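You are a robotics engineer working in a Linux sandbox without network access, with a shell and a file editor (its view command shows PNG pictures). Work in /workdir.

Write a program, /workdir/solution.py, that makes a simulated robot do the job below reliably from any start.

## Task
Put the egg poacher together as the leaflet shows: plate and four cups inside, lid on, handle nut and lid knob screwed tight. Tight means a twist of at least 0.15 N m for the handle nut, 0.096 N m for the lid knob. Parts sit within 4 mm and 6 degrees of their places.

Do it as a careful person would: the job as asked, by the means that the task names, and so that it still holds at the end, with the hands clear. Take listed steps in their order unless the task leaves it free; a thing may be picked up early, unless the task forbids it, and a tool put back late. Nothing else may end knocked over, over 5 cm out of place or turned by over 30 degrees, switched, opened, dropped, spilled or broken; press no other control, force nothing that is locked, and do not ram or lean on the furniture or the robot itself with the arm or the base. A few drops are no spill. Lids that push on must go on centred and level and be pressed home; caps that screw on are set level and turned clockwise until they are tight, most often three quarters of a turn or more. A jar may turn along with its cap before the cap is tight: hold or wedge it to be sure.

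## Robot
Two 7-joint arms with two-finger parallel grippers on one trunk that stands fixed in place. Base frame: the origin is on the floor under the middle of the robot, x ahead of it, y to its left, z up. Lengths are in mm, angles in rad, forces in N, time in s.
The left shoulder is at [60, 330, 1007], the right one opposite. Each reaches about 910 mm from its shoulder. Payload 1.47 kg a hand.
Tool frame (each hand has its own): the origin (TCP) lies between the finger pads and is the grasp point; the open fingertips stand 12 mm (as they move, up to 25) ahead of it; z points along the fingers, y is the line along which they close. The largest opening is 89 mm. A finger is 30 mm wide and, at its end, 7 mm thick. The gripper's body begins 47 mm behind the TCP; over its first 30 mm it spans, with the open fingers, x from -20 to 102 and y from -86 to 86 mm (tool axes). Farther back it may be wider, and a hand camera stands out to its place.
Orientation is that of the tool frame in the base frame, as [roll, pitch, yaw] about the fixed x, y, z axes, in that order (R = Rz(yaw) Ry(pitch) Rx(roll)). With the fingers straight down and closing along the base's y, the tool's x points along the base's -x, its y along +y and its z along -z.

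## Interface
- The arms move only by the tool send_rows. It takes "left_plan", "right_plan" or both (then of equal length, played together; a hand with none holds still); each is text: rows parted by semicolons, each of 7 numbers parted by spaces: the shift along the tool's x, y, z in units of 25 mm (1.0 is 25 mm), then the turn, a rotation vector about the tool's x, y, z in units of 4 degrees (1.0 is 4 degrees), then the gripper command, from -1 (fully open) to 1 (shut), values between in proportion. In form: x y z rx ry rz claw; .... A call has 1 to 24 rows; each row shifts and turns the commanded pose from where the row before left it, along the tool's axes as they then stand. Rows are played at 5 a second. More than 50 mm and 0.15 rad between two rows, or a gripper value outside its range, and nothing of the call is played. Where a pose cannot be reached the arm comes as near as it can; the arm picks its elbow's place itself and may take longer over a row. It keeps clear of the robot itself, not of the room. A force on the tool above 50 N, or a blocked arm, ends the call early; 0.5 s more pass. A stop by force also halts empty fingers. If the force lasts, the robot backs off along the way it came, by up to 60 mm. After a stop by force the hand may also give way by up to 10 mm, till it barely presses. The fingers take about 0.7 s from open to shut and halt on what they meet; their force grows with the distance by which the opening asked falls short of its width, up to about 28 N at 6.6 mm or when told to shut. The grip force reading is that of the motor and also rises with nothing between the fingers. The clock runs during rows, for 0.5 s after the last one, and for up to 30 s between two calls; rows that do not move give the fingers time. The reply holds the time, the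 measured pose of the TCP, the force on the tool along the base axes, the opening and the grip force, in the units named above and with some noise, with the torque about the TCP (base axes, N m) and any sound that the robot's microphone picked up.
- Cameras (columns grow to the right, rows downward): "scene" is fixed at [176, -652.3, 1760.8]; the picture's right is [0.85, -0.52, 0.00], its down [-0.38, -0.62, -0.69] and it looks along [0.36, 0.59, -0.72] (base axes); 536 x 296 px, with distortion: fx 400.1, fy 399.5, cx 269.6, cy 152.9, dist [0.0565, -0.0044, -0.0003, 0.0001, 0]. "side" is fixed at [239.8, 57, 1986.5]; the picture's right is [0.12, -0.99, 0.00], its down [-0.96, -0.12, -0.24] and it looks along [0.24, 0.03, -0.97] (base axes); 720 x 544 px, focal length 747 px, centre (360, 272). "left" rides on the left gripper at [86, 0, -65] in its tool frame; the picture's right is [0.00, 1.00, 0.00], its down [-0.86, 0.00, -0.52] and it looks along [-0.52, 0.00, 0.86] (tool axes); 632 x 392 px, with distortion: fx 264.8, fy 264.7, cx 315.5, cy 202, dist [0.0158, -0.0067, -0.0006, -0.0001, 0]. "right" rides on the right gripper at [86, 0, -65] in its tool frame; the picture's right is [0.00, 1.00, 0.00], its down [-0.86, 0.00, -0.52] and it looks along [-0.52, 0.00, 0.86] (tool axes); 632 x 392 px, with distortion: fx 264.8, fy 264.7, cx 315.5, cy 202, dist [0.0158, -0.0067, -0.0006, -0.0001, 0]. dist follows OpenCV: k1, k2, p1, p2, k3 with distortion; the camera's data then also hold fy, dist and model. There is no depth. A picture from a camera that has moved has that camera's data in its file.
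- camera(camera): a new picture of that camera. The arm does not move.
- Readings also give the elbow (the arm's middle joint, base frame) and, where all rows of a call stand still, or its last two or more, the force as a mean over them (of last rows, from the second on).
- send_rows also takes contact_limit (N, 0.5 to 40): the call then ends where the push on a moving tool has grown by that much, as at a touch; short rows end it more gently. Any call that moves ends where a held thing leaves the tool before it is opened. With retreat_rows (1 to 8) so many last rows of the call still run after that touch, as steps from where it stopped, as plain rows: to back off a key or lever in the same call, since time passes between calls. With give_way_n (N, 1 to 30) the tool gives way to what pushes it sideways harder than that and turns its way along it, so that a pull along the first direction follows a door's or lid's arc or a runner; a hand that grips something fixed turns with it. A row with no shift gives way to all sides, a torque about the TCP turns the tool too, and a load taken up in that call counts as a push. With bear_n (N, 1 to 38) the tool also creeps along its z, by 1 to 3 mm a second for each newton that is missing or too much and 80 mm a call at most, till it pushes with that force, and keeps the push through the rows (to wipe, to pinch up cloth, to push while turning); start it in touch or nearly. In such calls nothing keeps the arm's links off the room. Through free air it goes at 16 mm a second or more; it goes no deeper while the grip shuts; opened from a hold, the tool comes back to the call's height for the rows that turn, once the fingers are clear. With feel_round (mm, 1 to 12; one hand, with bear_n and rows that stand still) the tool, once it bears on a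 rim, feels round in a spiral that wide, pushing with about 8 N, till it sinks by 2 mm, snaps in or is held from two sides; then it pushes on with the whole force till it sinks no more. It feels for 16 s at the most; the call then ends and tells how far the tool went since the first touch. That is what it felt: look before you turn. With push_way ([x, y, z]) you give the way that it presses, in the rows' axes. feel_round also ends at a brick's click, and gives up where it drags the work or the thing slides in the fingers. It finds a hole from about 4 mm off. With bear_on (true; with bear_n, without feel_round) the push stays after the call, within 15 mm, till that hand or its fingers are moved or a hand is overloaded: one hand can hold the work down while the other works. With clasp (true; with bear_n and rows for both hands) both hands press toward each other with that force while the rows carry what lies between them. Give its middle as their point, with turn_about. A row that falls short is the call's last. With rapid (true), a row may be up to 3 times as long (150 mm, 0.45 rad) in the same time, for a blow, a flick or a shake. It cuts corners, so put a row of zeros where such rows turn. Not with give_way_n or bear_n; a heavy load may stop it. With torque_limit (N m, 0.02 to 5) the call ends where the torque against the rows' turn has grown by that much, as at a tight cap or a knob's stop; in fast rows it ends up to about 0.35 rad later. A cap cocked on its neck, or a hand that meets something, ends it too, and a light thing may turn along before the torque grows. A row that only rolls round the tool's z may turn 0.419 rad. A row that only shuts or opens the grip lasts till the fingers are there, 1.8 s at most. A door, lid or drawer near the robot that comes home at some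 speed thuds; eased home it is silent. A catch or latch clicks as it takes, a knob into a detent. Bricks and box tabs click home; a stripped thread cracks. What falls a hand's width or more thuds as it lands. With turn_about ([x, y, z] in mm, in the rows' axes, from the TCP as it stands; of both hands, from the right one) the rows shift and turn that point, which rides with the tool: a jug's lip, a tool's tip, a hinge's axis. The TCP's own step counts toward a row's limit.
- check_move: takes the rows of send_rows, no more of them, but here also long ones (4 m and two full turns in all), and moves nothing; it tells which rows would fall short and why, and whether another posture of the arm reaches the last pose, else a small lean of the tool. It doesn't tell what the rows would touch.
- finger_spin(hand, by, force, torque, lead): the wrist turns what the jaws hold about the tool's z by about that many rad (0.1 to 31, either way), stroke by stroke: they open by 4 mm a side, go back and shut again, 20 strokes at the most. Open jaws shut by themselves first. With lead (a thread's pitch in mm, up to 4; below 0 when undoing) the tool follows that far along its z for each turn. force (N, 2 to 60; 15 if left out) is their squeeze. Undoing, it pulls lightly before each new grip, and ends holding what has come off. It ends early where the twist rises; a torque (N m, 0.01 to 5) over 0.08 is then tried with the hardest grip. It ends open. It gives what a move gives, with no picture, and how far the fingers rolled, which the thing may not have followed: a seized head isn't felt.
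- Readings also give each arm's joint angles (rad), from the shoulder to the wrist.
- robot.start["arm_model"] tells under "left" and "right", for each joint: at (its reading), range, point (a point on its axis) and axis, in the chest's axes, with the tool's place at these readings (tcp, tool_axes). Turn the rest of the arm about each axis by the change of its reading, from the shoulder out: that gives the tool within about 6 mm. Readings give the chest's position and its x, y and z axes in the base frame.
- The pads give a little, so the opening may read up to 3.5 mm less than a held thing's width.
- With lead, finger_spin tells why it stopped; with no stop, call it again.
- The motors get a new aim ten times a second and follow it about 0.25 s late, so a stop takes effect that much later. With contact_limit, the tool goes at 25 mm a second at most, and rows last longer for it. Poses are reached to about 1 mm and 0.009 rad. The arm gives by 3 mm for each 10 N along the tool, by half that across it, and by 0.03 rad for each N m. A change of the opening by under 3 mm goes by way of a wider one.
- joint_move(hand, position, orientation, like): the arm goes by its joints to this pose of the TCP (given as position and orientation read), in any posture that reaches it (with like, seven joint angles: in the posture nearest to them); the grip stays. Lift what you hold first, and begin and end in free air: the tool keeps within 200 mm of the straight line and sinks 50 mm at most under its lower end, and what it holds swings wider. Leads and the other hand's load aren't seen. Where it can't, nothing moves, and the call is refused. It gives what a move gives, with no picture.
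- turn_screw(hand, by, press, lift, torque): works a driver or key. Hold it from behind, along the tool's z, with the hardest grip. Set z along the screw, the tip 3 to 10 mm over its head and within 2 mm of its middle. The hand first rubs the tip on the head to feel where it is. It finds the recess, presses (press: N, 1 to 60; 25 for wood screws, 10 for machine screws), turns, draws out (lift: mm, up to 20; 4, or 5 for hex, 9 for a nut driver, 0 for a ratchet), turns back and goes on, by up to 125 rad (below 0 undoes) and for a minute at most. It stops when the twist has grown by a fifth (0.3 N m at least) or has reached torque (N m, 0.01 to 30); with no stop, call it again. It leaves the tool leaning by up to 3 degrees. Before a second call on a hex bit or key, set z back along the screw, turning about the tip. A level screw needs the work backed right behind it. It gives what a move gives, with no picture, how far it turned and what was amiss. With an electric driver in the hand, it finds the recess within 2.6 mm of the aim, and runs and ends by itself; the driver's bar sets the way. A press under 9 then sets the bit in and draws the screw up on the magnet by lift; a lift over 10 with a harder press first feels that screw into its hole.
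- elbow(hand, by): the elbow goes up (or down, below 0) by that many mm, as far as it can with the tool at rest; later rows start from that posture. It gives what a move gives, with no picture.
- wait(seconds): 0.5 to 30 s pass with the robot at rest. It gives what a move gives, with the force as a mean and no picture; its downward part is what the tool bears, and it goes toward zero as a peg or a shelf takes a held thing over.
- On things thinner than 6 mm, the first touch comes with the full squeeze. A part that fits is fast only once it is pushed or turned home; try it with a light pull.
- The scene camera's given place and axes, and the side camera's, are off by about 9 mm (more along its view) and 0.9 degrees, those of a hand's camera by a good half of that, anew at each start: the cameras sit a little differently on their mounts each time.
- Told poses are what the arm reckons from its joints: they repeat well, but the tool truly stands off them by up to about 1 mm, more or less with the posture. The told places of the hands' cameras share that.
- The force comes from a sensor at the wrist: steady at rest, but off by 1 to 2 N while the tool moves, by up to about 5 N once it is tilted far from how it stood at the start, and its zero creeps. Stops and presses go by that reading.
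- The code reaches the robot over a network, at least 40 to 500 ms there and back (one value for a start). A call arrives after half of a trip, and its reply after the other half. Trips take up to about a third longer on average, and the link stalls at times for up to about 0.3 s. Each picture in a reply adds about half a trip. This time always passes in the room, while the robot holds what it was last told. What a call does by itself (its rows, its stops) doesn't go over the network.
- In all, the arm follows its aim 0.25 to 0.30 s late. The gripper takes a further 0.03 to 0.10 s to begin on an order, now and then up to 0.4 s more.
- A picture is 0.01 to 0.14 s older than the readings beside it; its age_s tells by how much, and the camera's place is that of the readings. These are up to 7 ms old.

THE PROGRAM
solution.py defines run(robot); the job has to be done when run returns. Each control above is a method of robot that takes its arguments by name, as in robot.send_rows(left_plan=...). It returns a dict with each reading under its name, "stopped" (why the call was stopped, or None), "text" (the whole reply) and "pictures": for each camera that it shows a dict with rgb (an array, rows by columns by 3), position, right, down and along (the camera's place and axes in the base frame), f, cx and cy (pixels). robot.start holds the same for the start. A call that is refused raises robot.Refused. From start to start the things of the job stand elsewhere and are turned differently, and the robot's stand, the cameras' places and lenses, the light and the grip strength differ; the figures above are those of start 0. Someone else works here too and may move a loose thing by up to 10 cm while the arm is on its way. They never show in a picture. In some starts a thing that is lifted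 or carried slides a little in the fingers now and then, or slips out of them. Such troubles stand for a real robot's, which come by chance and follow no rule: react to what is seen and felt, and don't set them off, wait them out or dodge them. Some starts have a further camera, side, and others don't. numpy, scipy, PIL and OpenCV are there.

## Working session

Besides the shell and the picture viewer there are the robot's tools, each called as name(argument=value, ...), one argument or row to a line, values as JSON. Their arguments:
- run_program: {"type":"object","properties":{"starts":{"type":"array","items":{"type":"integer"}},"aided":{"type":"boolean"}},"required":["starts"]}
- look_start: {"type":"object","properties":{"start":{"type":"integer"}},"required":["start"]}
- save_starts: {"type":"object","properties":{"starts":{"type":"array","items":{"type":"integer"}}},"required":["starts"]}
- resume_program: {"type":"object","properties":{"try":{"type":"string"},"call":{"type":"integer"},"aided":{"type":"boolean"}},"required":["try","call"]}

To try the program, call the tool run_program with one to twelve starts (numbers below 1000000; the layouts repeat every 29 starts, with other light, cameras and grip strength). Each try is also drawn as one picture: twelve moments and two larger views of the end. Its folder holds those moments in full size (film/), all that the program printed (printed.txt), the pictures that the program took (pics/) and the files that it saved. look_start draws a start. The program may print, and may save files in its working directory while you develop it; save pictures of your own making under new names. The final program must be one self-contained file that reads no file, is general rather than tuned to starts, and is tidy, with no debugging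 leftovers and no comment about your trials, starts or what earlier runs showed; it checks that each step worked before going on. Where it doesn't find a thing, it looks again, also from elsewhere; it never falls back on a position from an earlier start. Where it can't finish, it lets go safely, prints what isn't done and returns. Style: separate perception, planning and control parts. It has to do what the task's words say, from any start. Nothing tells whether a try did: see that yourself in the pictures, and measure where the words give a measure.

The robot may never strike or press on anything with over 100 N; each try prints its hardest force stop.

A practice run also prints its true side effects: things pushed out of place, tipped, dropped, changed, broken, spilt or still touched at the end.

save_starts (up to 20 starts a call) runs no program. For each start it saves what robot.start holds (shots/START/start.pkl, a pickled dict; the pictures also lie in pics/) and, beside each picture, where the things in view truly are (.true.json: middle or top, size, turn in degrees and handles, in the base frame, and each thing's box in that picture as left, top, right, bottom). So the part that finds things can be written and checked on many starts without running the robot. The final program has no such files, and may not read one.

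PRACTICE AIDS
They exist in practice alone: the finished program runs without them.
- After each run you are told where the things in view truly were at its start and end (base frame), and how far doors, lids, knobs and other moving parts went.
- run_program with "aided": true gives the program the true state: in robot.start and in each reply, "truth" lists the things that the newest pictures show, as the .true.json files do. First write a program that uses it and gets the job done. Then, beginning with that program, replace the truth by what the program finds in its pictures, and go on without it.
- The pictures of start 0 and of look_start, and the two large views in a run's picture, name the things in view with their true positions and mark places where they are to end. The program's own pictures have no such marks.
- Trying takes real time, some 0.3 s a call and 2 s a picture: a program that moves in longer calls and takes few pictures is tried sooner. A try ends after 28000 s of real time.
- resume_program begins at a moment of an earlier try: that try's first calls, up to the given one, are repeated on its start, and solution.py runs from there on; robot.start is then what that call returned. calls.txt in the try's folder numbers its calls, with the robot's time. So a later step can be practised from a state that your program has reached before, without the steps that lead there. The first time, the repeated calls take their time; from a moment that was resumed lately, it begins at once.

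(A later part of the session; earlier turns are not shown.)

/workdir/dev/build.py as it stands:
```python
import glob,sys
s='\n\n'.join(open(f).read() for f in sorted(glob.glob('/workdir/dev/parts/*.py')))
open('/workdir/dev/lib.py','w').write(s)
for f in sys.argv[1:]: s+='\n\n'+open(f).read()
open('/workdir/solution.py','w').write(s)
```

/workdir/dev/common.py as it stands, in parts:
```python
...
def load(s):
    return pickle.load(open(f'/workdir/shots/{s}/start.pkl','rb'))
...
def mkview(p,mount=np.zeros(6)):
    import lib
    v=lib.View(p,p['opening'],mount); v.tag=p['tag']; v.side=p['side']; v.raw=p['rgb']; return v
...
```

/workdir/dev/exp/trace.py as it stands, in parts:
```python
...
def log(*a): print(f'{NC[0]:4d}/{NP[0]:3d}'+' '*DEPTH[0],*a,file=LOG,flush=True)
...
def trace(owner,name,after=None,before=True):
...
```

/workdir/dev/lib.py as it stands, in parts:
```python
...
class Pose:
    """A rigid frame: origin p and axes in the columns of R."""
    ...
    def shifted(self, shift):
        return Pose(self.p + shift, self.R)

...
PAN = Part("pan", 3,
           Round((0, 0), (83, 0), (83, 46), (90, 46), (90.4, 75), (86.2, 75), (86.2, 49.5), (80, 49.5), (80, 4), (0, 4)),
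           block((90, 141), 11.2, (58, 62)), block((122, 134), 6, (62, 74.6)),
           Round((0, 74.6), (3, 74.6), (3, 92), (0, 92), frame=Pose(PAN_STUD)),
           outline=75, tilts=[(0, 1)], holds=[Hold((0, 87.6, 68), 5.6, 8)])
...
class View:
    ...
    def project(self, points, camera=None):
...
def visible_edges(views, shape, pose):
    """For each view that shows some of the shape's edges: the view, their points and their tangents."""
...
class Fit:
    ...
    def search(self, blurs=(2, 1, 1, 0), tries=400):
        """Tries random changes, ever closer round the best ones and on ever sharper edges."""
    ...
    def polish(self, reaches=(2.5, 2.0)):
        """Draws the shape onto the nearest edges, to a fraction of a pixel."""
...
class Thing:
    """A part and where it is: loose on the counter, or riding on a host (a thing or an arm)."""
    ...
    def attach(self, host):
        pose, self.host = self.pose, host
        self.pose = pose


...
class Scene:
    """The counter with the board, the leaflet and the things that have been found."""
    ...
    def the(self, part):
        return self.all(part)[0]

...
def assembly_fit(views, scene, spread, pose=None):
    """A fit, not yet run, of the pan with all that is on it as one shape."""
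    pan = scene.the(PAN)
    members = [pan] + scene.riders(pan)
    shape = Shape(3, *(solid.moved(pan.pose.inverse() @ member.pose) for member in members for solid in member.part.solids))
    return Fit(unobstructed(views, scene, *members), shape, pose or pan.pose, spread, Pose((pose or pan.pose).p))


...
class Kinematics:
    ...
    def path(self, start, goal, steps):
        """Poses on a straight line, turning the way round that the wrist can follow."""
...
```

```bash
cd /workdir
cut -c1-230 runs/016_start9/log.txt | grep -v "= track cup" | head -150
```

```text
   3/  0   . joint_move {} None   p [ 569.7  290.5 1119.8] F [-0.7, -0.5, 0.4] Tz 0.04 op 88.7
   6/  1   . joint_move {} None   p [ 570.  -289.9 1119.5] F [-2.2, 1.2, 0.9] Tz -0.08 op 88.7
  26/ 10 board [595.1  79.5 749.6] y-0 t0.0 [array([ 1. ,  0.9, -0.2]), array([-0.6,  0.2,  0.3])]
  26/ 10    pan [595.1  54.6 748.5] y-90 t0.0
  26/ 10    plate [540.3 248.1 749.1] y-0 t0.0
  26/ 10    lid [650.1 402.  750.1] y-1 t0.0
  26/ 10    cup [ 648.9 -364.9  739.4] y133 t0.0
  26/ 10    cup [ 530.2 -189.8  749.3] y-142 t0.0
  26/ 10    cup [ 723.3 -150.1  749.4] y45 t0.0
  26/ 10    cup [422.4 -85.2 739.4] y-17 t0.0
  26/ 10    handle [ 569.9 -256.5  761.7] y-5 t175.1
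  26/ 10    lid knob [464.3 445.7 749.6] y0 t0.0
  26/ 10    handle nut [ 462.  -249.   749.5] y0 t0.0
  27/ 10 ===== _prepare t=81
  36/ 13  = refind_assembly  fit [594.7  53.7 748.9] y-90 t0.0 s0.43 n2036 ch[-0.4 -0.9  0.4][-0.   0.   0.1] | err [-0.3 -0.6 -1.1] y-90 t0  
  37/ 13 ===== _fit step handle t=94
  37/ 13 locate handle
  46/ 16   = refind handle fit [ 569.2 -256.7  760.8] y-4 t0.7 s0.49 n953 ch[ 0.5  0.1 -0.1][-0.7 -0.  -0.3] c0.73 | err [-0.5 -0.6 -1.2] y-4 t0  
  46/ 16 grasp handle <right c0.7 gap20 w26 g[ 0.   0.4 19.3] lean0 tw-116 -> [594.7 -74.3 818.4] y-90 t0.0>
  49/ 17   = track handle fit [ 569.  -257.   760.7] y-4 t0.7 s0.48 n251 ch[-0.2 -0.3 -0. ][-0. -0.  0.] c0.82 | err [-0.7 -0.9 -1.3] y-4 t0  
  51/ 18   = track handle fit [ 568.4 -257.2  760.8] y-4 t0.7 s0.46 n247 ch[-0.5 -0.   0. ][0.  0.  0.1] c0.82 | err [-1.2 -0.9 -1.2] y-4 t0  
  54/ 18  = grasp  op 26.0 local [-0.3  0.   0.5] 
  58/ 19   = track handle [596.1 -73.2 858.7] y-90 t179.7 fit [596.  -73.9 859.1] y-90 t0.7 s0.46 n192 ch[ 0.7  0.1 -0.4][0.  0.9 0.1] c0.70 | err [-1.3 -0.4  0.9] y-90 t1  
  61/ 19    . send_rows {'contact_limit': 6} stopped in row 22 (right hand): the force on the tool changed by as much as was asked; the   p [595.8 -73.  847.4] F [-0.1, -0.5, -1.4] Tz 0.0 op 26.0
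  67/ 19    . send_rows {'contact_limit': 6} stopped in row 14 (right hand): the force on the tool changed by as much as was asked; the   p [596.6 -73.6 837.9] F [-0.4, -0.2, 0.1] Tz 0.0 op 26.0
  67/ 19  = seat handle <right c0.7 gap20 w26 g[ 0.   0.4 19.3] lean0 tw-116 -> [594.7 -74.3 818.4] y-90 t0.0> step handle  at [1.1 0.4 1.2] F [-0.4 -0.2  0.1] 
  78/ 22   = refind_assembly  fit [594.9  53.8 749. ] y-89 t0.0 s0.37 n2442 ch[0.2 0.1 0.1][-0.   0.   0.7] | err [ 0.2 -0.5 -1. ] y-89 t0  
  78/ 22   = track handle [596.5 -74.2 818.5] y-89 t0.0 fit [596.3 -74.1 820.7] y-90 t7.3 s0.54 n873 ch[-0.1 -0.2  2.2][-2.2  7.  -0.2] c0.70 | err [-0.1 -1.1 -0.8] y-89 t7  
  78/ 22  = _check handle <right c0.7 gap20 w26 g[ 0.   0.4 19.3] lean0 tw-116 -> [594.7 -74.3 818.4] y-90 t0.0> step handle  misfit 2.2 7.3 
  79/ 22 ===== _fit step handle nut t=159
  79/ 22 locate handle nut
  88/ 25   = refind handle nut fit [ 462.4 -248.8  749.5] y0 t0.0 s0.56 n300 ch[ 0.  0. -0.][-0.   0.  -0.1] c0.71 | err [-0.6 -0.8 -0.1] y-140 t0  
  88/ 25 grasp handle nut <right c0.0 gap20 w22.4 g[ 0.1  0.4 30.4] lean0 tw-10 -> [596.5 -74.2 826.5] y31 t0.0>
  91/ 26   = track handle nut fit [ 462.6 -248.9  749.6] y0 t0.0 s0.56 n104 ch[ 0.2 -0.1  0. ][ 0.  0. -0.] c0.71 | err [-0.3 -0.9 -0. ] y-140 t0  
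  93/ 27   = track handle nut fit [ 462.7 -249.4  749.6] y0 t0.0 s0.46 n112 ch[ 0.1 -0.4  0. ][0. 0. 0.] c0.76 | err [-0.2 -1.4 -0. ] y-140 t0  
  97/ 27  = grasp  op 23.1 local [ 0.1 -0.   0.2] 
 101/ 28   = track handle nut [596.6 -73.2 861. ] y16 t179.6 fit [597.  -73.2 850.8] y31 t1.4 s0.36 n76 ch[ 0.1  0.  -0.3][ 0.   1.4 -0. ] c0.74 | err [ 0.8 -1.2 -0.8] y-110 t0  
 107/ 28    . send_rows {'contact_limit': 3} stopped in row 11 (right hand): the force on the tool changed by as much as was asked; the   p [596.2 -73.8 863.3] F [-0.1, -0.4, -0.3] Tz -0.01 op 23.1
 107/ 28  = seat handle nut <right c0.0 gap20 w22.4 g[ 0.1  0.4 30.4] lean0 tw-10 -> [596.5 -74.2 826.5] y31 t0.0> step handle nut  at [ 0.  -0.   7.2] F [-0.1 -0.4 -0.3] 
 107/ 28 screw handle nut <right c0.0 gap20 w22.4 g[ 0.1  0.4 30.4] lean0 tw-10 -> [596.5 -74.2 826.5] y31 t0.0> step handle nut
 109/ 29   = track handle nut fit [596.4 -73.6 833. ] y31 t0.0 s0.31 n113 ch[-0.1  0.7  0. ][-0.  0. -0.] c0.75 | err [ 0.4 -0.5 -0.6] y-111 t0  
 114/ 29    . finger_spin {'by': 20.0} None  18.151 p [596.6 -75.1 861.8] F [-0.2, -0.3, -0.4] Tz -0.01 op 35.5
 115/ 29    . finger_spin {'by': 20.0} None  19.373 p [595.8 -74.9 859.5] F [-0.5, -0.2, -0.3] Tz -0.02 op 34.3
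 116/ 29    . finger_spin {'by': 13.36980098815464} the twist at the wrist rose to the torque asked for  0.175 p [595.9 -74.8 859.8] F [-0.3, -0.2, -0.5] Tz 0.0 op 34.3
 126/ 32   = refind_assembly  fit [594.8  52.5 749. ] y-90 t0.0 s0.38 n2556 ch[-0.1 -1.3  0. ][ 0.   0.  -0.8] | err [-0.3  0.2 -1. ] y-90 t0  
 126/ 32   = track handle nut [594.5 -74.8 826.5] y30 t0.0 fit [594.3 -75.5 826.2] y30 t2.7 s0.45 n295 ch[-0.5 -0.5 -0.3][ 1.6  2.1 -0.1] c0.65 | err [-0.3 -1.6 -1.4] y-130 t0  
 126/ 32  = _check handle nut <right c0.0 gap20 w22.4 g[ 0.1  0.4 30.4] lean0 tw-10 -> [596.5 -74.2 826.5] y31 t0.0> step handle nut  misfit 0.4 2.7 
 127/ 32 ===== _fit step plate t=368
 127/ 32 locate plate
 138/ 35   = refind plate fit [540.8 248.4 749.9] y-0 t0.0 s0.57 n2117 ch[-0.3  0.1  0. ][-0.  0.  0.] | err [0.9 0.4 0.2] y-90 t0  7s
 147/ 38  = refind_assembly  fit [596.   54.1 749.8] y-90 t0.0 s0.43 n2983 ch[1.2 1.5 0.8][-0.   0.  -0.1] | err [ 0.9  1.8 -0.2] y-90 t0  
 147/ 38 grasp plate <left c0.0 gap20 w14 g[ 0.1  0.4 30.5] lean0 tw12 -> [596.   54.1 799.3] y-0 t0.0>
 150/ 39   = track plate fit [540.9 248.5 749.9] y-0 t0.1 s0.52 n578 ch[0.  0.1 0. ][-0.   0.1 -0.1] | err [0.9 0.5 0.2] y-90 t0  
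 152/ 40   = track plate fit [540.6 248.4 750. ] y-0 t0.2 s0.52 n478 ch[-0.2 -0.1  0.1][0.1 0.  0. ] | err [0.7 0.4 0.3] y-90 t0  
 154/ 40  = grasp  op 13.9 local [-0.3  0.  -0.9] 
 158/ 41   = track plate [594.9  53.8 848.4] y-15 t179.6 fit [595.   53.6 830.8] y-1 t0.3 s0.39 n446 ch[0.1 0.2 3.7][ 0.1 -0.3  0.5] | err [ 1.  -0.4  0. ] y-92 t0  
 163/ 41    . send_rows {'contact_limit': 4} stopped in row 4 (left hand): the force on the tool changed by as much as was asked; the c   p [595.3  53.7 834.9] F [0.8, -0.5, 0.2] Tz 0.01 op 13.6
 163/ 41  = seat plate <left c0.0 gap20 w14 g[ 0.1  0.4 30.5] lean0 tw12 -> [596.   54.1 799.3] y-0 t0.0> step plate  at [ 0.8 -0.2  0.5] F [ 0.8 -0.5  0.2] 
 174/ 44   = refind_assembly  fit [596.4  54.1 749.9] y-91 t0.0 s0.38 n4422 ch[0.4 0.  0.1][ 0.   0.  -0.4] | err [ 1.1  1.8 -0.1] y-90 t0  
 174/ 44   = track plate [596.4  54.1 799.4] y-1 t0.0 fit [597.   54.3 800.2] y-1 t0.5 s0.39 n1800 ch[0.6 0.2 0.8][ 0.2  0.4 -0.9] | err [1.1 0.3 0.4] y-92 t0  
 174/ 44  = _check plate <left c0.0 gap20 w14 g[ 0.1  0.4 30.5] lean0 tw12 -> [596.   54.1 799.3] y-0 t0.0> step plate  misfit 1.0 1.0 
 175/ 44 ===== _fit step cup t=445
 175/ 44 locate cup
 187/ 47   = refind cup fit [422.5 -85.4 739.5] y-17 t0.0 s0.54 n734 ch[-0. -0. -0.][ 0.   0.  -0.1] c0.56 | err [-0.5 -0.4 -0.5] y-107 t0  
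 187/ 47 grasp cup <left c0.2 gap20 w57.6 g[ 0.   0.4 44.5] lean0 tw66 -> [632.4  88.2 777.1] y44 t0.5>
 201/ 49  = grasp  op 55.9 local [0.4 0.  0.6] 
 211/ 50    . send_rows {'contact_limit': 3} stopped in row 24 (left hand): the force on the tool changed by as much as was asked; the    p [631.   86.5 825.2] F [0.6, 0.2, 0.3] Tz -0.01 op 55.9
 211/ 50  = seat cup <left c0.2 gap20 w57.6 g[ 0.   0.4 44.5] lean0 tw66 -> [632.4  88.2 777.1] y44 t0.5> step cup  at [ 0.2 -0.7  4.6] F [0.6 0.2 0.3] 
 222/ 53   = refind_assembly  fit [596.4  54.2 749.9] y-91 t0.0 s0.42 n3749 ch[ 0.1  0.1 -0. ][-0. -0. -0.] | err [ 1.2  1.8 -0.1] y-90 t0  
 222/ 53  = _check cup <left c0.2 gap20 w57.6 g[ 0.   0.4 44.5] lean0 tw66 -> [632.4  88.2 777.1] y44 t0.5> step cup  misfit 0.4 0.3 
 223/ 53 ===== _fit step cup t=524
 223/ 53 locate cup
 236/ 56   = refind cup fit [ 723.  -150.1  749.4] y45 t0.0 s0.58 n713 ch[-0.  -0.  -0.1][ 0.  0. -0.] c0.95 | err [-0.9 -1.  -0.6] y-45 t0  
 245/ 59  = refind_assembly  fit [595.   52.5 749.5] y-90 t0.0 s0.40 n4070 ch[-1.5 -1.6 -0.4][-0.  -0.   0.2] | err [-0.2  0.2 -0.5] y-90 t0  
 245/ 59 grasp cup <right c0.4 gap20 w57.6 g[-1.5  0.4 44.4] lean5 tw-78 -> [629.3  17.4 776.4] y-46 t0.5>
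 254/ 61  = grasp  op 56.4 local [-0.3 -0.1 -0.5] 
 260/ 62    . send_rows {'contact_limit': 3} stopped in row 23 (right hand): the force on the tool changed by as much as was asked; the   p [629.8  18.  826. ] F [-0.1, -0.5, 1.0] Tz -0.01 op 56.4
 260/ 62  = seat cup <right c0.4 gap20 w57.6 g[-1.5  0.4 44.4] lean5 tw-78 -> [629.3  17.4 776.4] y-46 t0.5> step cup  at [ 0.8 -0.9  5.5] F [-0.1 -0.5  1. ] 
 271/ 65   = refind_assembly  fit [595.1  52.4 749.3] y-90 t0.0 s0.41 n4215 ch[ 0.1 -0.1 -0.2][-0.  -0.   0.2] | err [-0.   0.1 -0.7] y-90 t0  
 271/ 65  = _check cup <right c0.4 gap20 w57.6 g[-1.5  0.4 44.4] lean5 tw-78 -> [629.3  17.4 776.4] y-46 t0.5> step cup  misfit 0.4 0.9 
 272/ 65 ===== _fit step cup t=613
 272/ 65 locate cup
 281/ 68   = refind cup fit [ 530.3 -190.1  749.8] y-143 t0.0 s0.59 n726 ch[0.1 0.  0. ][-0.   0.  -0.4] c0.89 | err [-0.7 -1.1 -0.2] y126 t0  
 281/ 68 grasp cup <right c0.3 gap20 w57.6 g[ 1.5 -0.4 44.4] lean5 tw9 -> [560.2  18.8 776.7] y-136 t0.5>
 292/ 70  = grasp  op 55.9 local [ 0.1  0.1 -0.1] 
 302/ 71    . send_rows {'contact_limit': 3} stopped in row 23 (right hand): the force on the tool changed by as much as was asked; the   p [559.8  17.3 825.8] F [0.2, -0.1, 0.8] Tz -0.01 op 55.9
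 302/ 71  = seat cup <right c0.3 gap20 w57.6 g[ 1.5 -0.4 44.4] lean5 tw9 -> [560.2  18.8 776.7] y-136 t0.5> step cup  at [ 0.8 -0.3  5.1] F [ 0.2 -0.1  0.8] 
 313/ 74   = refind_assembly  fit [595.1  52.6 749.4] y-91 t0.0 s0.41 n4152 ch[0.  0.2 0.1][-0.  -0.  -0.3] | err [-0.1  0.2 -0.6] y-90 t0  
 313/ 74  = _check cup <right c0.3 gap20 w57.6 g[ 1.5 -0.4 44.4] lean5 tw9 -> [560.2  18.8 776.7] y-136 t0.5> step cup  misfit 0.5 0.8 
 314/ 74 ===== _fit step cup t=685
 314/ 74 locate cup
 324/ 77   = refind cup fit [ 649.  -364.6  739.7] y133 t0.0 s0.53 n720 ch[ 0.1 -0.1 -0. ][ 0.   0.  -0.6] c0.95 | err [-1.1 -0.5 -0.3] y43 t0  6s
 324/ 77 grasp cup <right c0.4 gap20 w57.6 g[-0.  -0.4 44.5] lean0 tw-86 -> [561.9  88.4 777.1] y134 t0.5>
 333/ 79  = grasp  op 55.9 local [-0.1 -0.   0.4] 
 344/ 80    . send_rows {'contact_limit': 3} stopped in row 22 (right hand): the force on the tool changed by as much as was asked; the   p [562.9  88.4 825.2] F [-0.2, -0.5, 0.7] Tz -0.02 op 55.9
 344/ 80  = seat cup <right c0.4 gap20 w57.6 g[-0.  -0.4 44.5] lean0 tw-86 -> [561.9  88.4 777.1] y134 t0.5> step cup  at [-0.3  0.1  5.3] F [-0.2 -0.5  0.7] 
 355/ 83   = refind_assembly  fit [595.2  52.4 749.3] y-90 t0.0 s0.43 n4149 ch[ 0.  -0.1 -0.1][-0.  -0.   0.1] | err [-0.   0.1 -0.6] y-90 t0  
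 355/ 83  = _check cup <right c0.4 gap20 w57.6 g[-0.  -0.4 44.5] lean0 tw-86 -> [561.9  88.4 777.1] y134 t0.5> step cup  misfit 0.8 0.8 
 356/ 83 ===== _fit step lid t=758
 356/ 83 locate lid
 368/ 86   = refind lid fit [650.2 402.6 750.5] y-2 t0.0 s0.48 n2240 ch[0.  0.  0.2][-0.   0.  -0.1] | err [1.2 0.6 0.5] y-90 t0  
 378/ 89  = refind_assembly  fit [596.4  53.8 749.9] y-91 t0.0 s0.48 n5068 ch[1.2 1.4 0.6][-0. -0. -0.] | err [ 1.2  1.5 -0.1] y-90 t0  
 378/ 89 grasp lid <left c0.0 gap20 w22 g[ 0.   0.4 53.4] lean0 tw-3 -> [596.4  53.8 817.9] y-31 t0.0>
 381/ 90   = track lid fit [650.2 402.4 750.6] y-2 t0.0 s0.44 n612 ch[-0.  -0.2  0. ][ 0. -0.  0.] | err [1.2 0.4 0.6] y-90 t0  
 383/ 91   = track lid fit [650.1 402.4 750.6] y-2 t0.2 s0.42 n567 ch[-0.2 -0.   0.1][ 0.  -0.1 -0. ] | err [1.  0.4 0.6] y-90 t0  
 389/ 91  = grasp  op 21.9 local [ 0.4  0.1 -0. ] 
 393/ 92   = track lid [597.6  53.3 869.2] y-31 t179.9 fit [597.8  53.2 835.1] y-31 t0.8 s0.43 n490 ch[-0.3  0.   0.2][ 0.   0.4 -0. ] | err [0.5 0.4 1.1] y-119 t0  
 396/ 92    . send_rows {'contact_limit': 6} stopped in row 13 (left hand): the force on the tool changed by as much as was asked; the    p [595.8  53.4 872.1] F [0.2, 0.1, -2.3] Tz -0.01 op 21.9
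 396/ 92  = seat lid <left c0.0 gap20 w22 g[ 0.   0.4 53.4] lean0 tw-3 -> [596.4  53.8 817.9] y-31 t0.0> step lid  at [ 0.3 -0.2  0.4] F [ 0.2  0.1 -2.3] 
 407/ 95   = refind_assembly  fit [597.3  53.8 750.3] y-91 t0.0 s0.39 n2947 ch[0.9 0.  0.4][-0.  -0.  -0.2] | err [2.  1.5 0.3] y-90 t0  
 407/ 95   = track lid [597.3  53.8 818.3] y-31 t0.0 fit [597.3  53.8 818.4] y-31 t0.1 s0.44 n2099 ch[-0.  -0.   0.1][ 0.1 -0.1 -0.1] | err [1.2 0.8 0.4] y-119 t0  
 407/ 95  = _check lid <left c0.0 gap20 w22 g[ 0.   0.4 53.4] lean0 tw-3 -> [596.4  53.8 817.9] y-31 t0.0> step lid  misfit 0.1 0.1 
 408/ 95 ===== _fit step lid knob t=844
 408/ 95 locate lid knob
 418/ 98   = refind lid knob fit [464.1 445.6 750.1] y-0 t0.0 s0.46 n291 ch[ 0.  -0.   0.2][ 0.  -0.  -0.1] c0.70 | err [ 1.1  0.6 -0. ] y-13 t0  
 418/ 98 grasp lid knob <left c0.0 gap20 w37.4 g[-0.1  0.4 38.5] lean0 tw11 -> [597.2  53.8 858.4] y-31 t0.1>
 421/ 99   = track lid knob fit [463.8 445.3 750.1] y-0 t0.0 s0.57 n108 ch[-0.3 -0.3  0. ][-0.  0.  0.] c0.70 | err [ 0.8  0.3 -0. ] y-13 t0  
 423/100   = track lid knob fit [463.7 445.2 750.1] y-0 t0.0 s0.48 n115 ch[-0.1 -0.1  0. ][-0.  0.  0.] c0.78 | err [0.7 0.2 0. ] y-13 t0  
 429/100  = grasp  op 37.6 local [0.4 0.1 0.3] 
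 433/101   = track lid knob [597.6  53.5 901.2] y-16 t179.9 fit [598.   53.5 880.6] y-31 t0.2 s0.31 n80 ch[ 0.4 -0.  -1. ][ 0.  -0.3 -0. ] c0.77 | err [1.  0.4 0.5] y-46 t0  
 439/101    . send_rows {'contact_limit': 3} stopped in row 11 (left hand): the force on the tool changed by as much as was asked; the    p [595.6  53.3 899.5] F [0.5, 0.3, -0.2] Tz -0.01 op 37.6
 439/101  = seat lid knob <left c0.0 gap20 w37.4 g[-0.1  0.4 38.5] lean0 tw11 -> [597.2  53.8 858.4] y-31 t0.1> step lid knob  at [ 0.1 -0.1  3.9] F [ 0.5  0.3 -0.2] 
 439/101 screw lid knob <left c0.0 gap20 w37.4 g[-0.1  0.4 38.5] lean0 tw11 -> [597.2  53.8 858.4] y-31 t0.1> step lid knob
 441/102   = track lid knob fit [597.   53.7 861.4] y-31 t0.0 s0.33 n112 ch[-0.3  0.   0. ][ 0. -0.  0.] c0.76 | err [1.  0.7 0.3] y-46 t0  
 447/102    . finger_spin {'by': 20.0} None  19.024 p [596.8  54.1 897.2] F [0.6, 0.2, -0.3] Tz -0.01 op 55.3
 448/102    . finger_spin {'by': 1.082192982974675} None  1.082 p [596.9  54.3 896.9] F [0.6, 0.0, -0.5] Tz 0.0 op 55.3
 453/102    . send_rows {'bear_n': 13} None   p [596.3  53.1 896.8] F [-6.0, 3.4, 12.8] Tz 0.01 op 38.1
 454/102    . send_rows {'bear_n': 13} stopped in row 3 (left hand): the torque grew by the amount asked; the commanded pose is n   p [596.1  52.9 896.8] F [-0.2, 0.3, 1.1] Tz -0.05 op 38.1
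 455/102    . send_rows {'bear_n': 13} stopped in row 3 (left hand): the torque grew by the amount asked; the commanded pose is n   p [596.4  53.  896.8] F [-0.2, 0.2, 1.0] Tz -0.05 op 38.1
 456/102    . send_rows {'bear_n': 13} stopped in row 3 (left hand): the torque grew by the amount asked; the commanded pose is n   p [596.6  53.  896.7] F [0.4, 0.1, -0.3] Tz -0.01 op 38.1
 460/102    . send_rows {'bear_n': 13} None   p [597.   52.7 897.1] F [-4.0, 2.7, 13.1] Tz -0.01 op 37.6
 461/102    . send_rows {'bear_n': 13} stopped in row 2 (left hand): the torque grew by the amount asked; the commanded pose is n   p [597.   52.4 897.1] F [-0.4, 0.7, 0.9] Tz -0.01 op 37.6
 462/102    . send_rows {'bear_n': 13} stopped in row 3 (left hand): the torque grew by the amount asked; the commanded pose is n   p [597.2  52.5 897.1] F [-0.2, 0.1, 0.4] Tz -0.02 op 37.6
 463/102    . send_rows {'bear_n': 13} stopped in row 3 (left hand): the torque grew by the amount asked; the commanded pose is n   p [597.5  52.5 897.1] F [-0.3, 0.3, 0.2] Tz -0.02 op 37.6
 468/102    . send_rows {'bear_n': 13} None   p [597.4  52.2 896.6] F [-1.3, 1.1, 12.1] Tz -0.01 op 37.2
 469/102    . send_rows {'bear_n': 13} stopped in row 2 (left hand): the torque grew by the amount asked; the commanded pose is n   p [597.5  51.8 896.5] F [-0.3, 0.4, 0.1] Tz -0.02 op 37.2
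 470/102    . send_rows {'bear_n': 13} stopped in row 3 (left hand): the torque grew by the amount asked; the commanded pose is n   p [597.8  52.2 896.4] F [0.6, 0.0, -0.3] Tz -0.03 op 37.2
 471/102    . send_rows {'bear_n': 13} stopped in row 3 (left hand): the torque grew by the amount asked; the commanded pose is n   p [598.3  52.  896.4] F [0.3, 0.0, -0.4] Tz -0.04 op 37.2
 479/102    . send_rows {'bear_n': 13} None   p [597.7  52.7 897.9] F [0.0, 0.7, 11.9] Tz 0.0 op 37.2
 480/102    . send_rows {'bear_n': 13} stopped in row 2 (left hand): the torque grew by the amount asked; the commanded pose is n   p [597.6  52.4 897.8] F [-0.1, 0.1, 1.2] Tz -0.05 op 37.2
 481/102    . send_rows {'bear_n': 13} stopped in row 3 (left hand): the torque grew by the amount asked; the commanded pose is n   p [598.5  52.9 897.8] F [0.2, 0.5, -0.3] Tz -0.04 op 37.2
 482/102    . send_rows {'bear_n': 13} stopped in row 3 (left hand): the torque grew by the amount asked; the commanded pose is n   p [598.5  52.5 897.8] F [-0.2, 0.5, 0.4] Tz -0.01 op 37.2
 483/102  TROUBLE the lid knob did not come tight
 483/102 Traceback (most recent call last):
  File "solution.py", line 2018, in run
    try: _run(robot)
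         ~~~~^^^^^^^
  File "solution.py", line 1936, in run
    job.assemble()
    ~~~~~~~~~~~~^^
```

```bash
cd /workdir; tail -2 runs/016_start9/log.txt; ls -la --time-style=full-iso runs/016_start9 | head -20; grep -v "send_rows" runs/014_start3/log.txt | cut -c1-150 | sed -n '1,19p;44,52p'; grep "truth \(lid knob\|poacher lid\)" runs/013_start3/log.txt | tail -9; tail -42 runs/016_start9/calls.txt | cut -c1-150 | head -16
```

```text
 483/102 END t=1032 cpu=114
total 35872
drwxr-xr-x  4 agent agent     4096 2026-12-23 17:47:57.030177750 +0000 .
drwxr-xr-x 27 agent agent     4096 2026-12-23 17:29:52.214226468 +0000 ..
-rw-r--r--  1 agent agent    10292 1970-01-01 00:00:00.000000000 +0000 calls.txt
drwxr-xr-x  2 agent agent     4096 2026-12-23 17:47:56.978177752 +0000 film
-rw-r--r--  1 agent agent  1417081 1970-01-01 00:00:00.000000000 +0000 film.png
-rw-r--r--  1 agent agent    20537 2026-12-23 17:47:16.342827547 +0000 log.txt
drwxr-xr-x  2 agent agent    12288 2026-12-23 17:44:11.173310204 +0000 pics
-rw-r--r--  1 agent agent      648 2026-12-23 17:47:16.342827547 +0000 printed.txt
-rw-r--r--  1 agent agent    97308 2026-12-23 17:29:52.221380530 +0000 solution.py
-rw-r--r--  1 agent agent     8703 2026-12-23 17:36:06.153788216 +0000 state127.pkl
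-rw-r--r--  1 agent agent     8868 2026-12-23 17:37:17.768666734 +0000 state175.pkl
-rw-r--r--  1 agent agent     9418 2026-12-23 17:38:28.601397172 +0000 state223.pkl
-rw-r--r--  1 agent agent     7752 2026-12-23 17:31:10.024509044 +0000 state27.pkl
-rw-r--r--  1 agent agent     9191 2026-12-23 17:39:47.746013398 +0000 state272.pkl
-rw-r--r--  1 agent agent     9193 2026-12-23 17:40:56.667963594 +0000 state314.pkl
-rw-r--r--  1 agent agent     9198 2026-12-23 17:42:10.363696165 +0000 state356.pkl
-rw-r--r--  1 agent agent     8161 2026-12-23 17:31:20.769117154 +0000 state37.pkl
-rw-r--r--  1 agent agent     9364 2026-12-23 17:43:29.746189753 +0000 state408.pkl
-rw-r--r--  1 agent agent     8499 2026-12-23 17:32:21.425536420 +0000 state79.pkl
press 10 [-1.6  0.6  9.5] [0.06 0.14 0.01] (-2.0, -20.0)
0 -47.5 [0.3 0.3 9.1] [-0.05  0.15  0.17] (-4.0, -21.0)
1 -51.6 [-1.8  0.6 11.2] [-0.02  0.18  0.18] (-5.0, -24.0)
2 -55.7 [-1.3  0.1  9.4] [-0.05  0.11  0.15] (-5.0, -28.0)
3 -59.4 [-0.3  0.4 10.6] [-0.05  0.2   0.21] (-5.0, -32.0)
back -52.5 [0.5 0.3 9.5] [ 0.    0.16 -0.15] (2.0, -32.0)
back -44.2 [ 0.1  0.5 10.4] [-0.03  0.17 -0.11] (10.0, -32.0)
back -36.2 [ 0.3  0.7 10.3] [-0.03  0.14 -0.05] (18.0, -32.0)
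back -28.0 [ 0.2  0.5 10.1] [0.  0.1 0. ] (26.0, -32.0)
back -20.0 [-0.1  0.  10.3] [ 0.01  0.16 -0.02] (34.0, -32.0)
press 25 [-6.2  3.6 24.2] [0.18 0.18 0.02] (34.0, -32.0)
0 -23.7 [-5.9  4.  24.3] [0.12 0.19 0.01] (31.0, -32.0)
1 -27.8 [-6.6  4.3 25.5] [0.16 0.15 0.03] (26.0, -32.0)
2 -31.9 [-6.9  3.8 25.4] [0.12 0.19 0.03] (22.0, -32.0)
3 -35.9 [-5.8  3.6 24.4] [0.12 0.15 0.05] (18.0, -32.0)
4 -39.6 [-6.5  4.  25.8] [0.13 0.15 0.07] (15.0, -32.0)
5 -43.8 [-5.   2.5 25. ] [0.13 0.14 0.1 ] (11.0, -32.0)
6 -47.7 [-4.8  2.6 25.2] [0.13 0.18 0.13] (7.0, -32.0)
7 -51.4 [-5.   2.4 25. ] [0.11 0.16 0.14] (3.0, -32.0)
right_joint angles: [0.454, -0.515, -0.628, 2.187, -0.297, 1.395, -0.056]
right_elbow: [-23.0, -405.3, 1283.0]
left joints allow a turn about the tool's z of: [2.967, -3.665]
chest position: [0.0, -0.0, 1006.9]
chest axes: [[1.0, 0.0, 0.0], [0.0, 1.0, 0.0], [0.0, 0.0, 1.0]]
stopped in row 16 (left hand): the torque grew by the amount asked; the commanded pose is now the measured one
[ 0.19  0.15 -0.03  2.29  1.69  1.47 -2.44] [-0.09  0.14 -0.02  2.3   1.49  1.65 -2.44]
True True [ 1.99 -1.26 -1.52  2.37  0.7   0.41 -2.06] [ 0.29  0.15 -0.41  2.3   1.52  1.69 -2.44]
every row is in reach
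  truth lid knob [617.0, 1.0, 894.0] -100.0 0 [879.0, 909.0]
  truth poacher lid [616.0, 1.0, 844.0] -94.0 0 [818.0, 871.0]
  truth lid knob [616.0, 1.0, 876.0] -100.0 0 [861.0, 891.0]
  truth poacher lid [616.0, 2.0, 844.0] -158.0 0 [818.0, 870.0]
  truth lid knob [616.0, 2.0, 873.0] -99.0 0 [858.0, 888.0]
  truth poacher lid [615.0, 3.0, 844.0] 66.0 0 [818.0, 870.0]
  truth lid knob [615.0, 3.0, 873.0] 61.0 0 [858.0, 888.0]
  truth poacher lid [614.0, 3.0, 844.0] -20.0 0 [818.0, 870.0]
  truth lid knob [614.0, 3.0, 873.0] -22.0 0 [858.0, 888.0]
442 893.2 s send_rows
443 894.1 s send_rows
444 895.0 s send_rows
445 895.9 s send_rows
446 896.8 s send_rows
447 962.9 s finger_spin
448 984.8 s finger_spin
449 990.3 s send_rows
450 991.9 s send_rows
451 992.7 s send_rows
452 994.6 s send_rows
453 996.5 s send_rows
454 997.7 s send_rows
455 998.8 s send_rows
456 1000.0 s send_rows
457 1001.0 s send_rows
```

View /workdir/runs/016_start9/film.png

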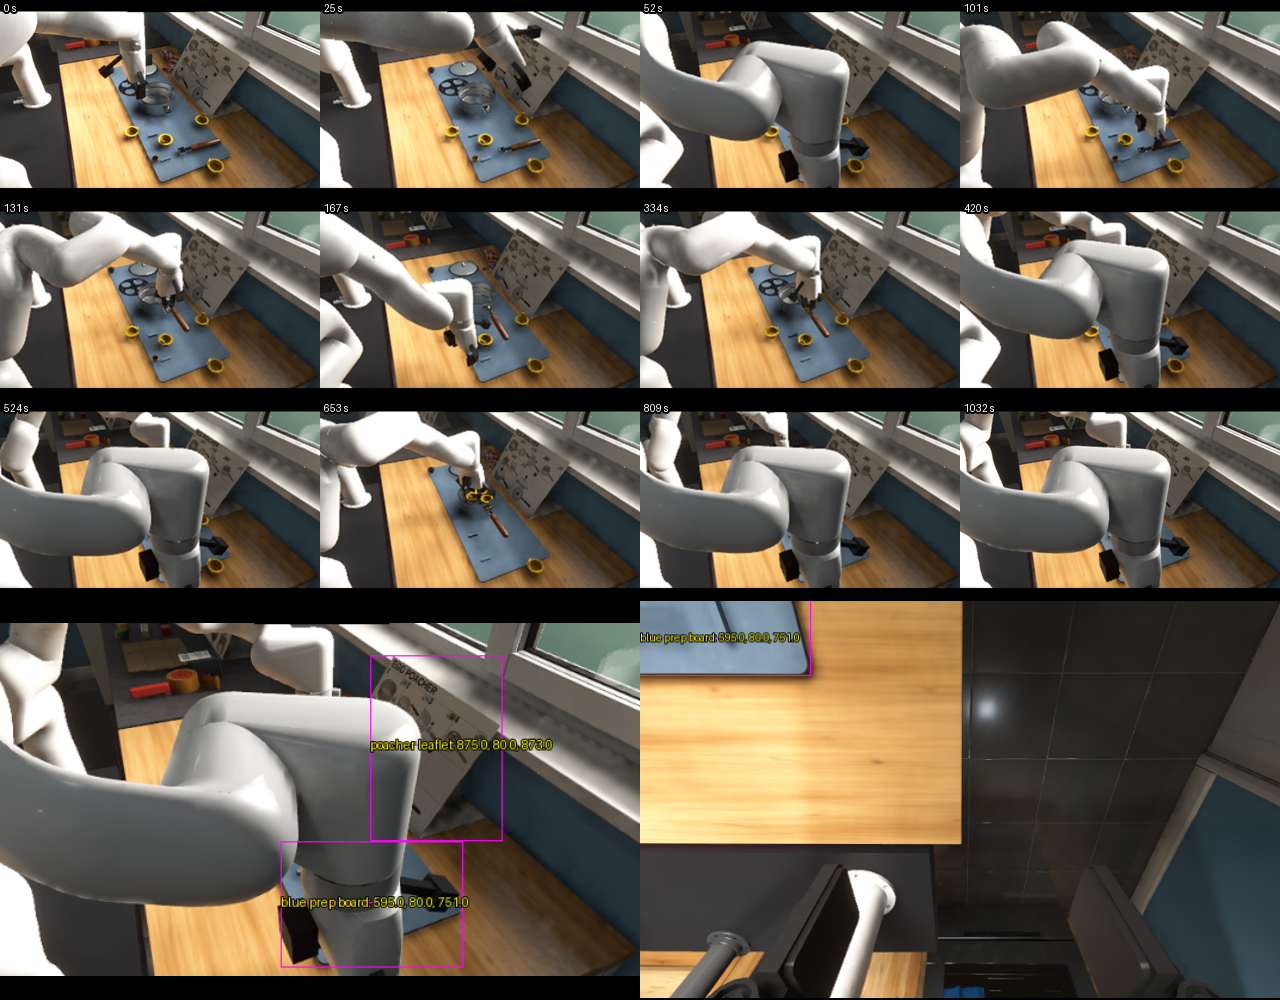

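```bash
cd /workdir/dev; export OMP_NUM_THREADS=1 OPENBLAS_NUM_THREADS=1; cat >> common.py <<'E'
def PM(m):
    import lib; return lib.Pose(m[:3,3],m[:3,:3])
def scene_from(d):
    import lib
    sc=lib.Scene(PM(d['board']),PM(d['leaflet'])); parts={p.name:p for p in lib.SEARCH_ORDER}
    sc.things=[lib.Thing(parts[n],PM(m)) for n,m,h in d['things']]
    for t,(n,m,h) in zip(sc.things,d['things']):
        t.held=h if isinstance(h,str) else None
        if isinstance(h,int): t.attach(sc.things[h])
    return sc
def run_views(run):
    out={}; f=open(glob.glob(f'/workdir/runs/{run}*/views.pkl')[0] if '_' not in run else f'/workdir/runs/{run}/views.pkl','rb')
    while True:
        try: p=pickle.load(f)
        except EOFError: return out
        out[p['n']]=p
def rv(p):
    p=dict(p); p['rgb']=cv2.imdecode(p['rgb'],1); p['tag']=p['n']; return mkview(p,p['mount'])
E
cat > /tmp/k.py <<'E'
import sys; sys.path.insert(0,'/workdir/dev')
from lib import *; from common import *
R=run_views('016'); ims=[]
for n,p in R.items():
    if p['state'] and any(isinstance(h,str) for _,_,h in p['state']['things']):
        sc=scene_from(p['state']); v=rv(p); pan=sc.the(PAN); P0=pan.pose; o=[]
        for d in (0*X,8*X,15*Y,40*X,-70*Y):
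            pan.pose=P0.shifted(d); f=assembly_fit([v],sc,(1,1,.3,0,0,.5)).search().polish(); o.append(f'{f.score:.2f}/{f.count}')
            if not d.any(): o.append(str(f.change[:3])); pts=[q for _,q,_ in visible_edges(f.views,f.shape,f.pose)]
        print(n,[t.part.name for t in sc.things if t.held],*o)
        im=v.raw[...,::-1].copy()
        for q in pts:
            for u in v.project(q): cv2.circle(im,tuple(np.int32(u)),1,(0,0,255),-1)
        ims.append(cv2.resize(im,None,fx=.75,fy=.75))
ims=[ims[i] for i in (0,1,2,5,7,8)]
cv2.imwrite('/tmp/o.png',np.vstack([np.hstack(ims[:3]),np.hstack(ims[3:])]))
E
python3 /tmp/k.py
```

```text
19 ['handle'] 0.23/108 [0.61 0.71 0.03] 0.06/116 0.01/53 -0.00/313 0.05/429
28 ['handle nut'] 0.49/776 [-0.09 -0.43 -0.07] 0.32/769 0.23/718 0.09/713 0.04/980
41 ['plate'] 0.33/223 [ 0.12 -0.47  0.1 ] 0.13/307 0.07/302 -0.00/333 -0.02/345
50 ['cup'] 0.44/580 [-0.32 -0.05  0.22] 0.16/602 0.07/630 0.04/746 0.17/365
62 ['cup'] 0.38/752 [-0.41 -0.01 -0.02] 0.19/789 0.10/736 0.03/907 0.04/929
71 ['cup'] 0.45/918 [ 0.38 -0.09  0.27] 0.15/903 0.13/941 0.02/969 0.15/952
80 ['cup'] 0.52/828 [-0.38 -0.25  0.43] 0.09/822 0.05/848 0.03/771 0.09/619
92 ['lid'] 0.30/197 [ 0.21 -0.39  0.04] 0.12/208 0.09/179 0.00/323 0.02/408
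101 ['lid knob'] 0.39/865 [-0.04  0.11  0.08] 0.36/861 0.08/908 0.03/690 0.05/809
```

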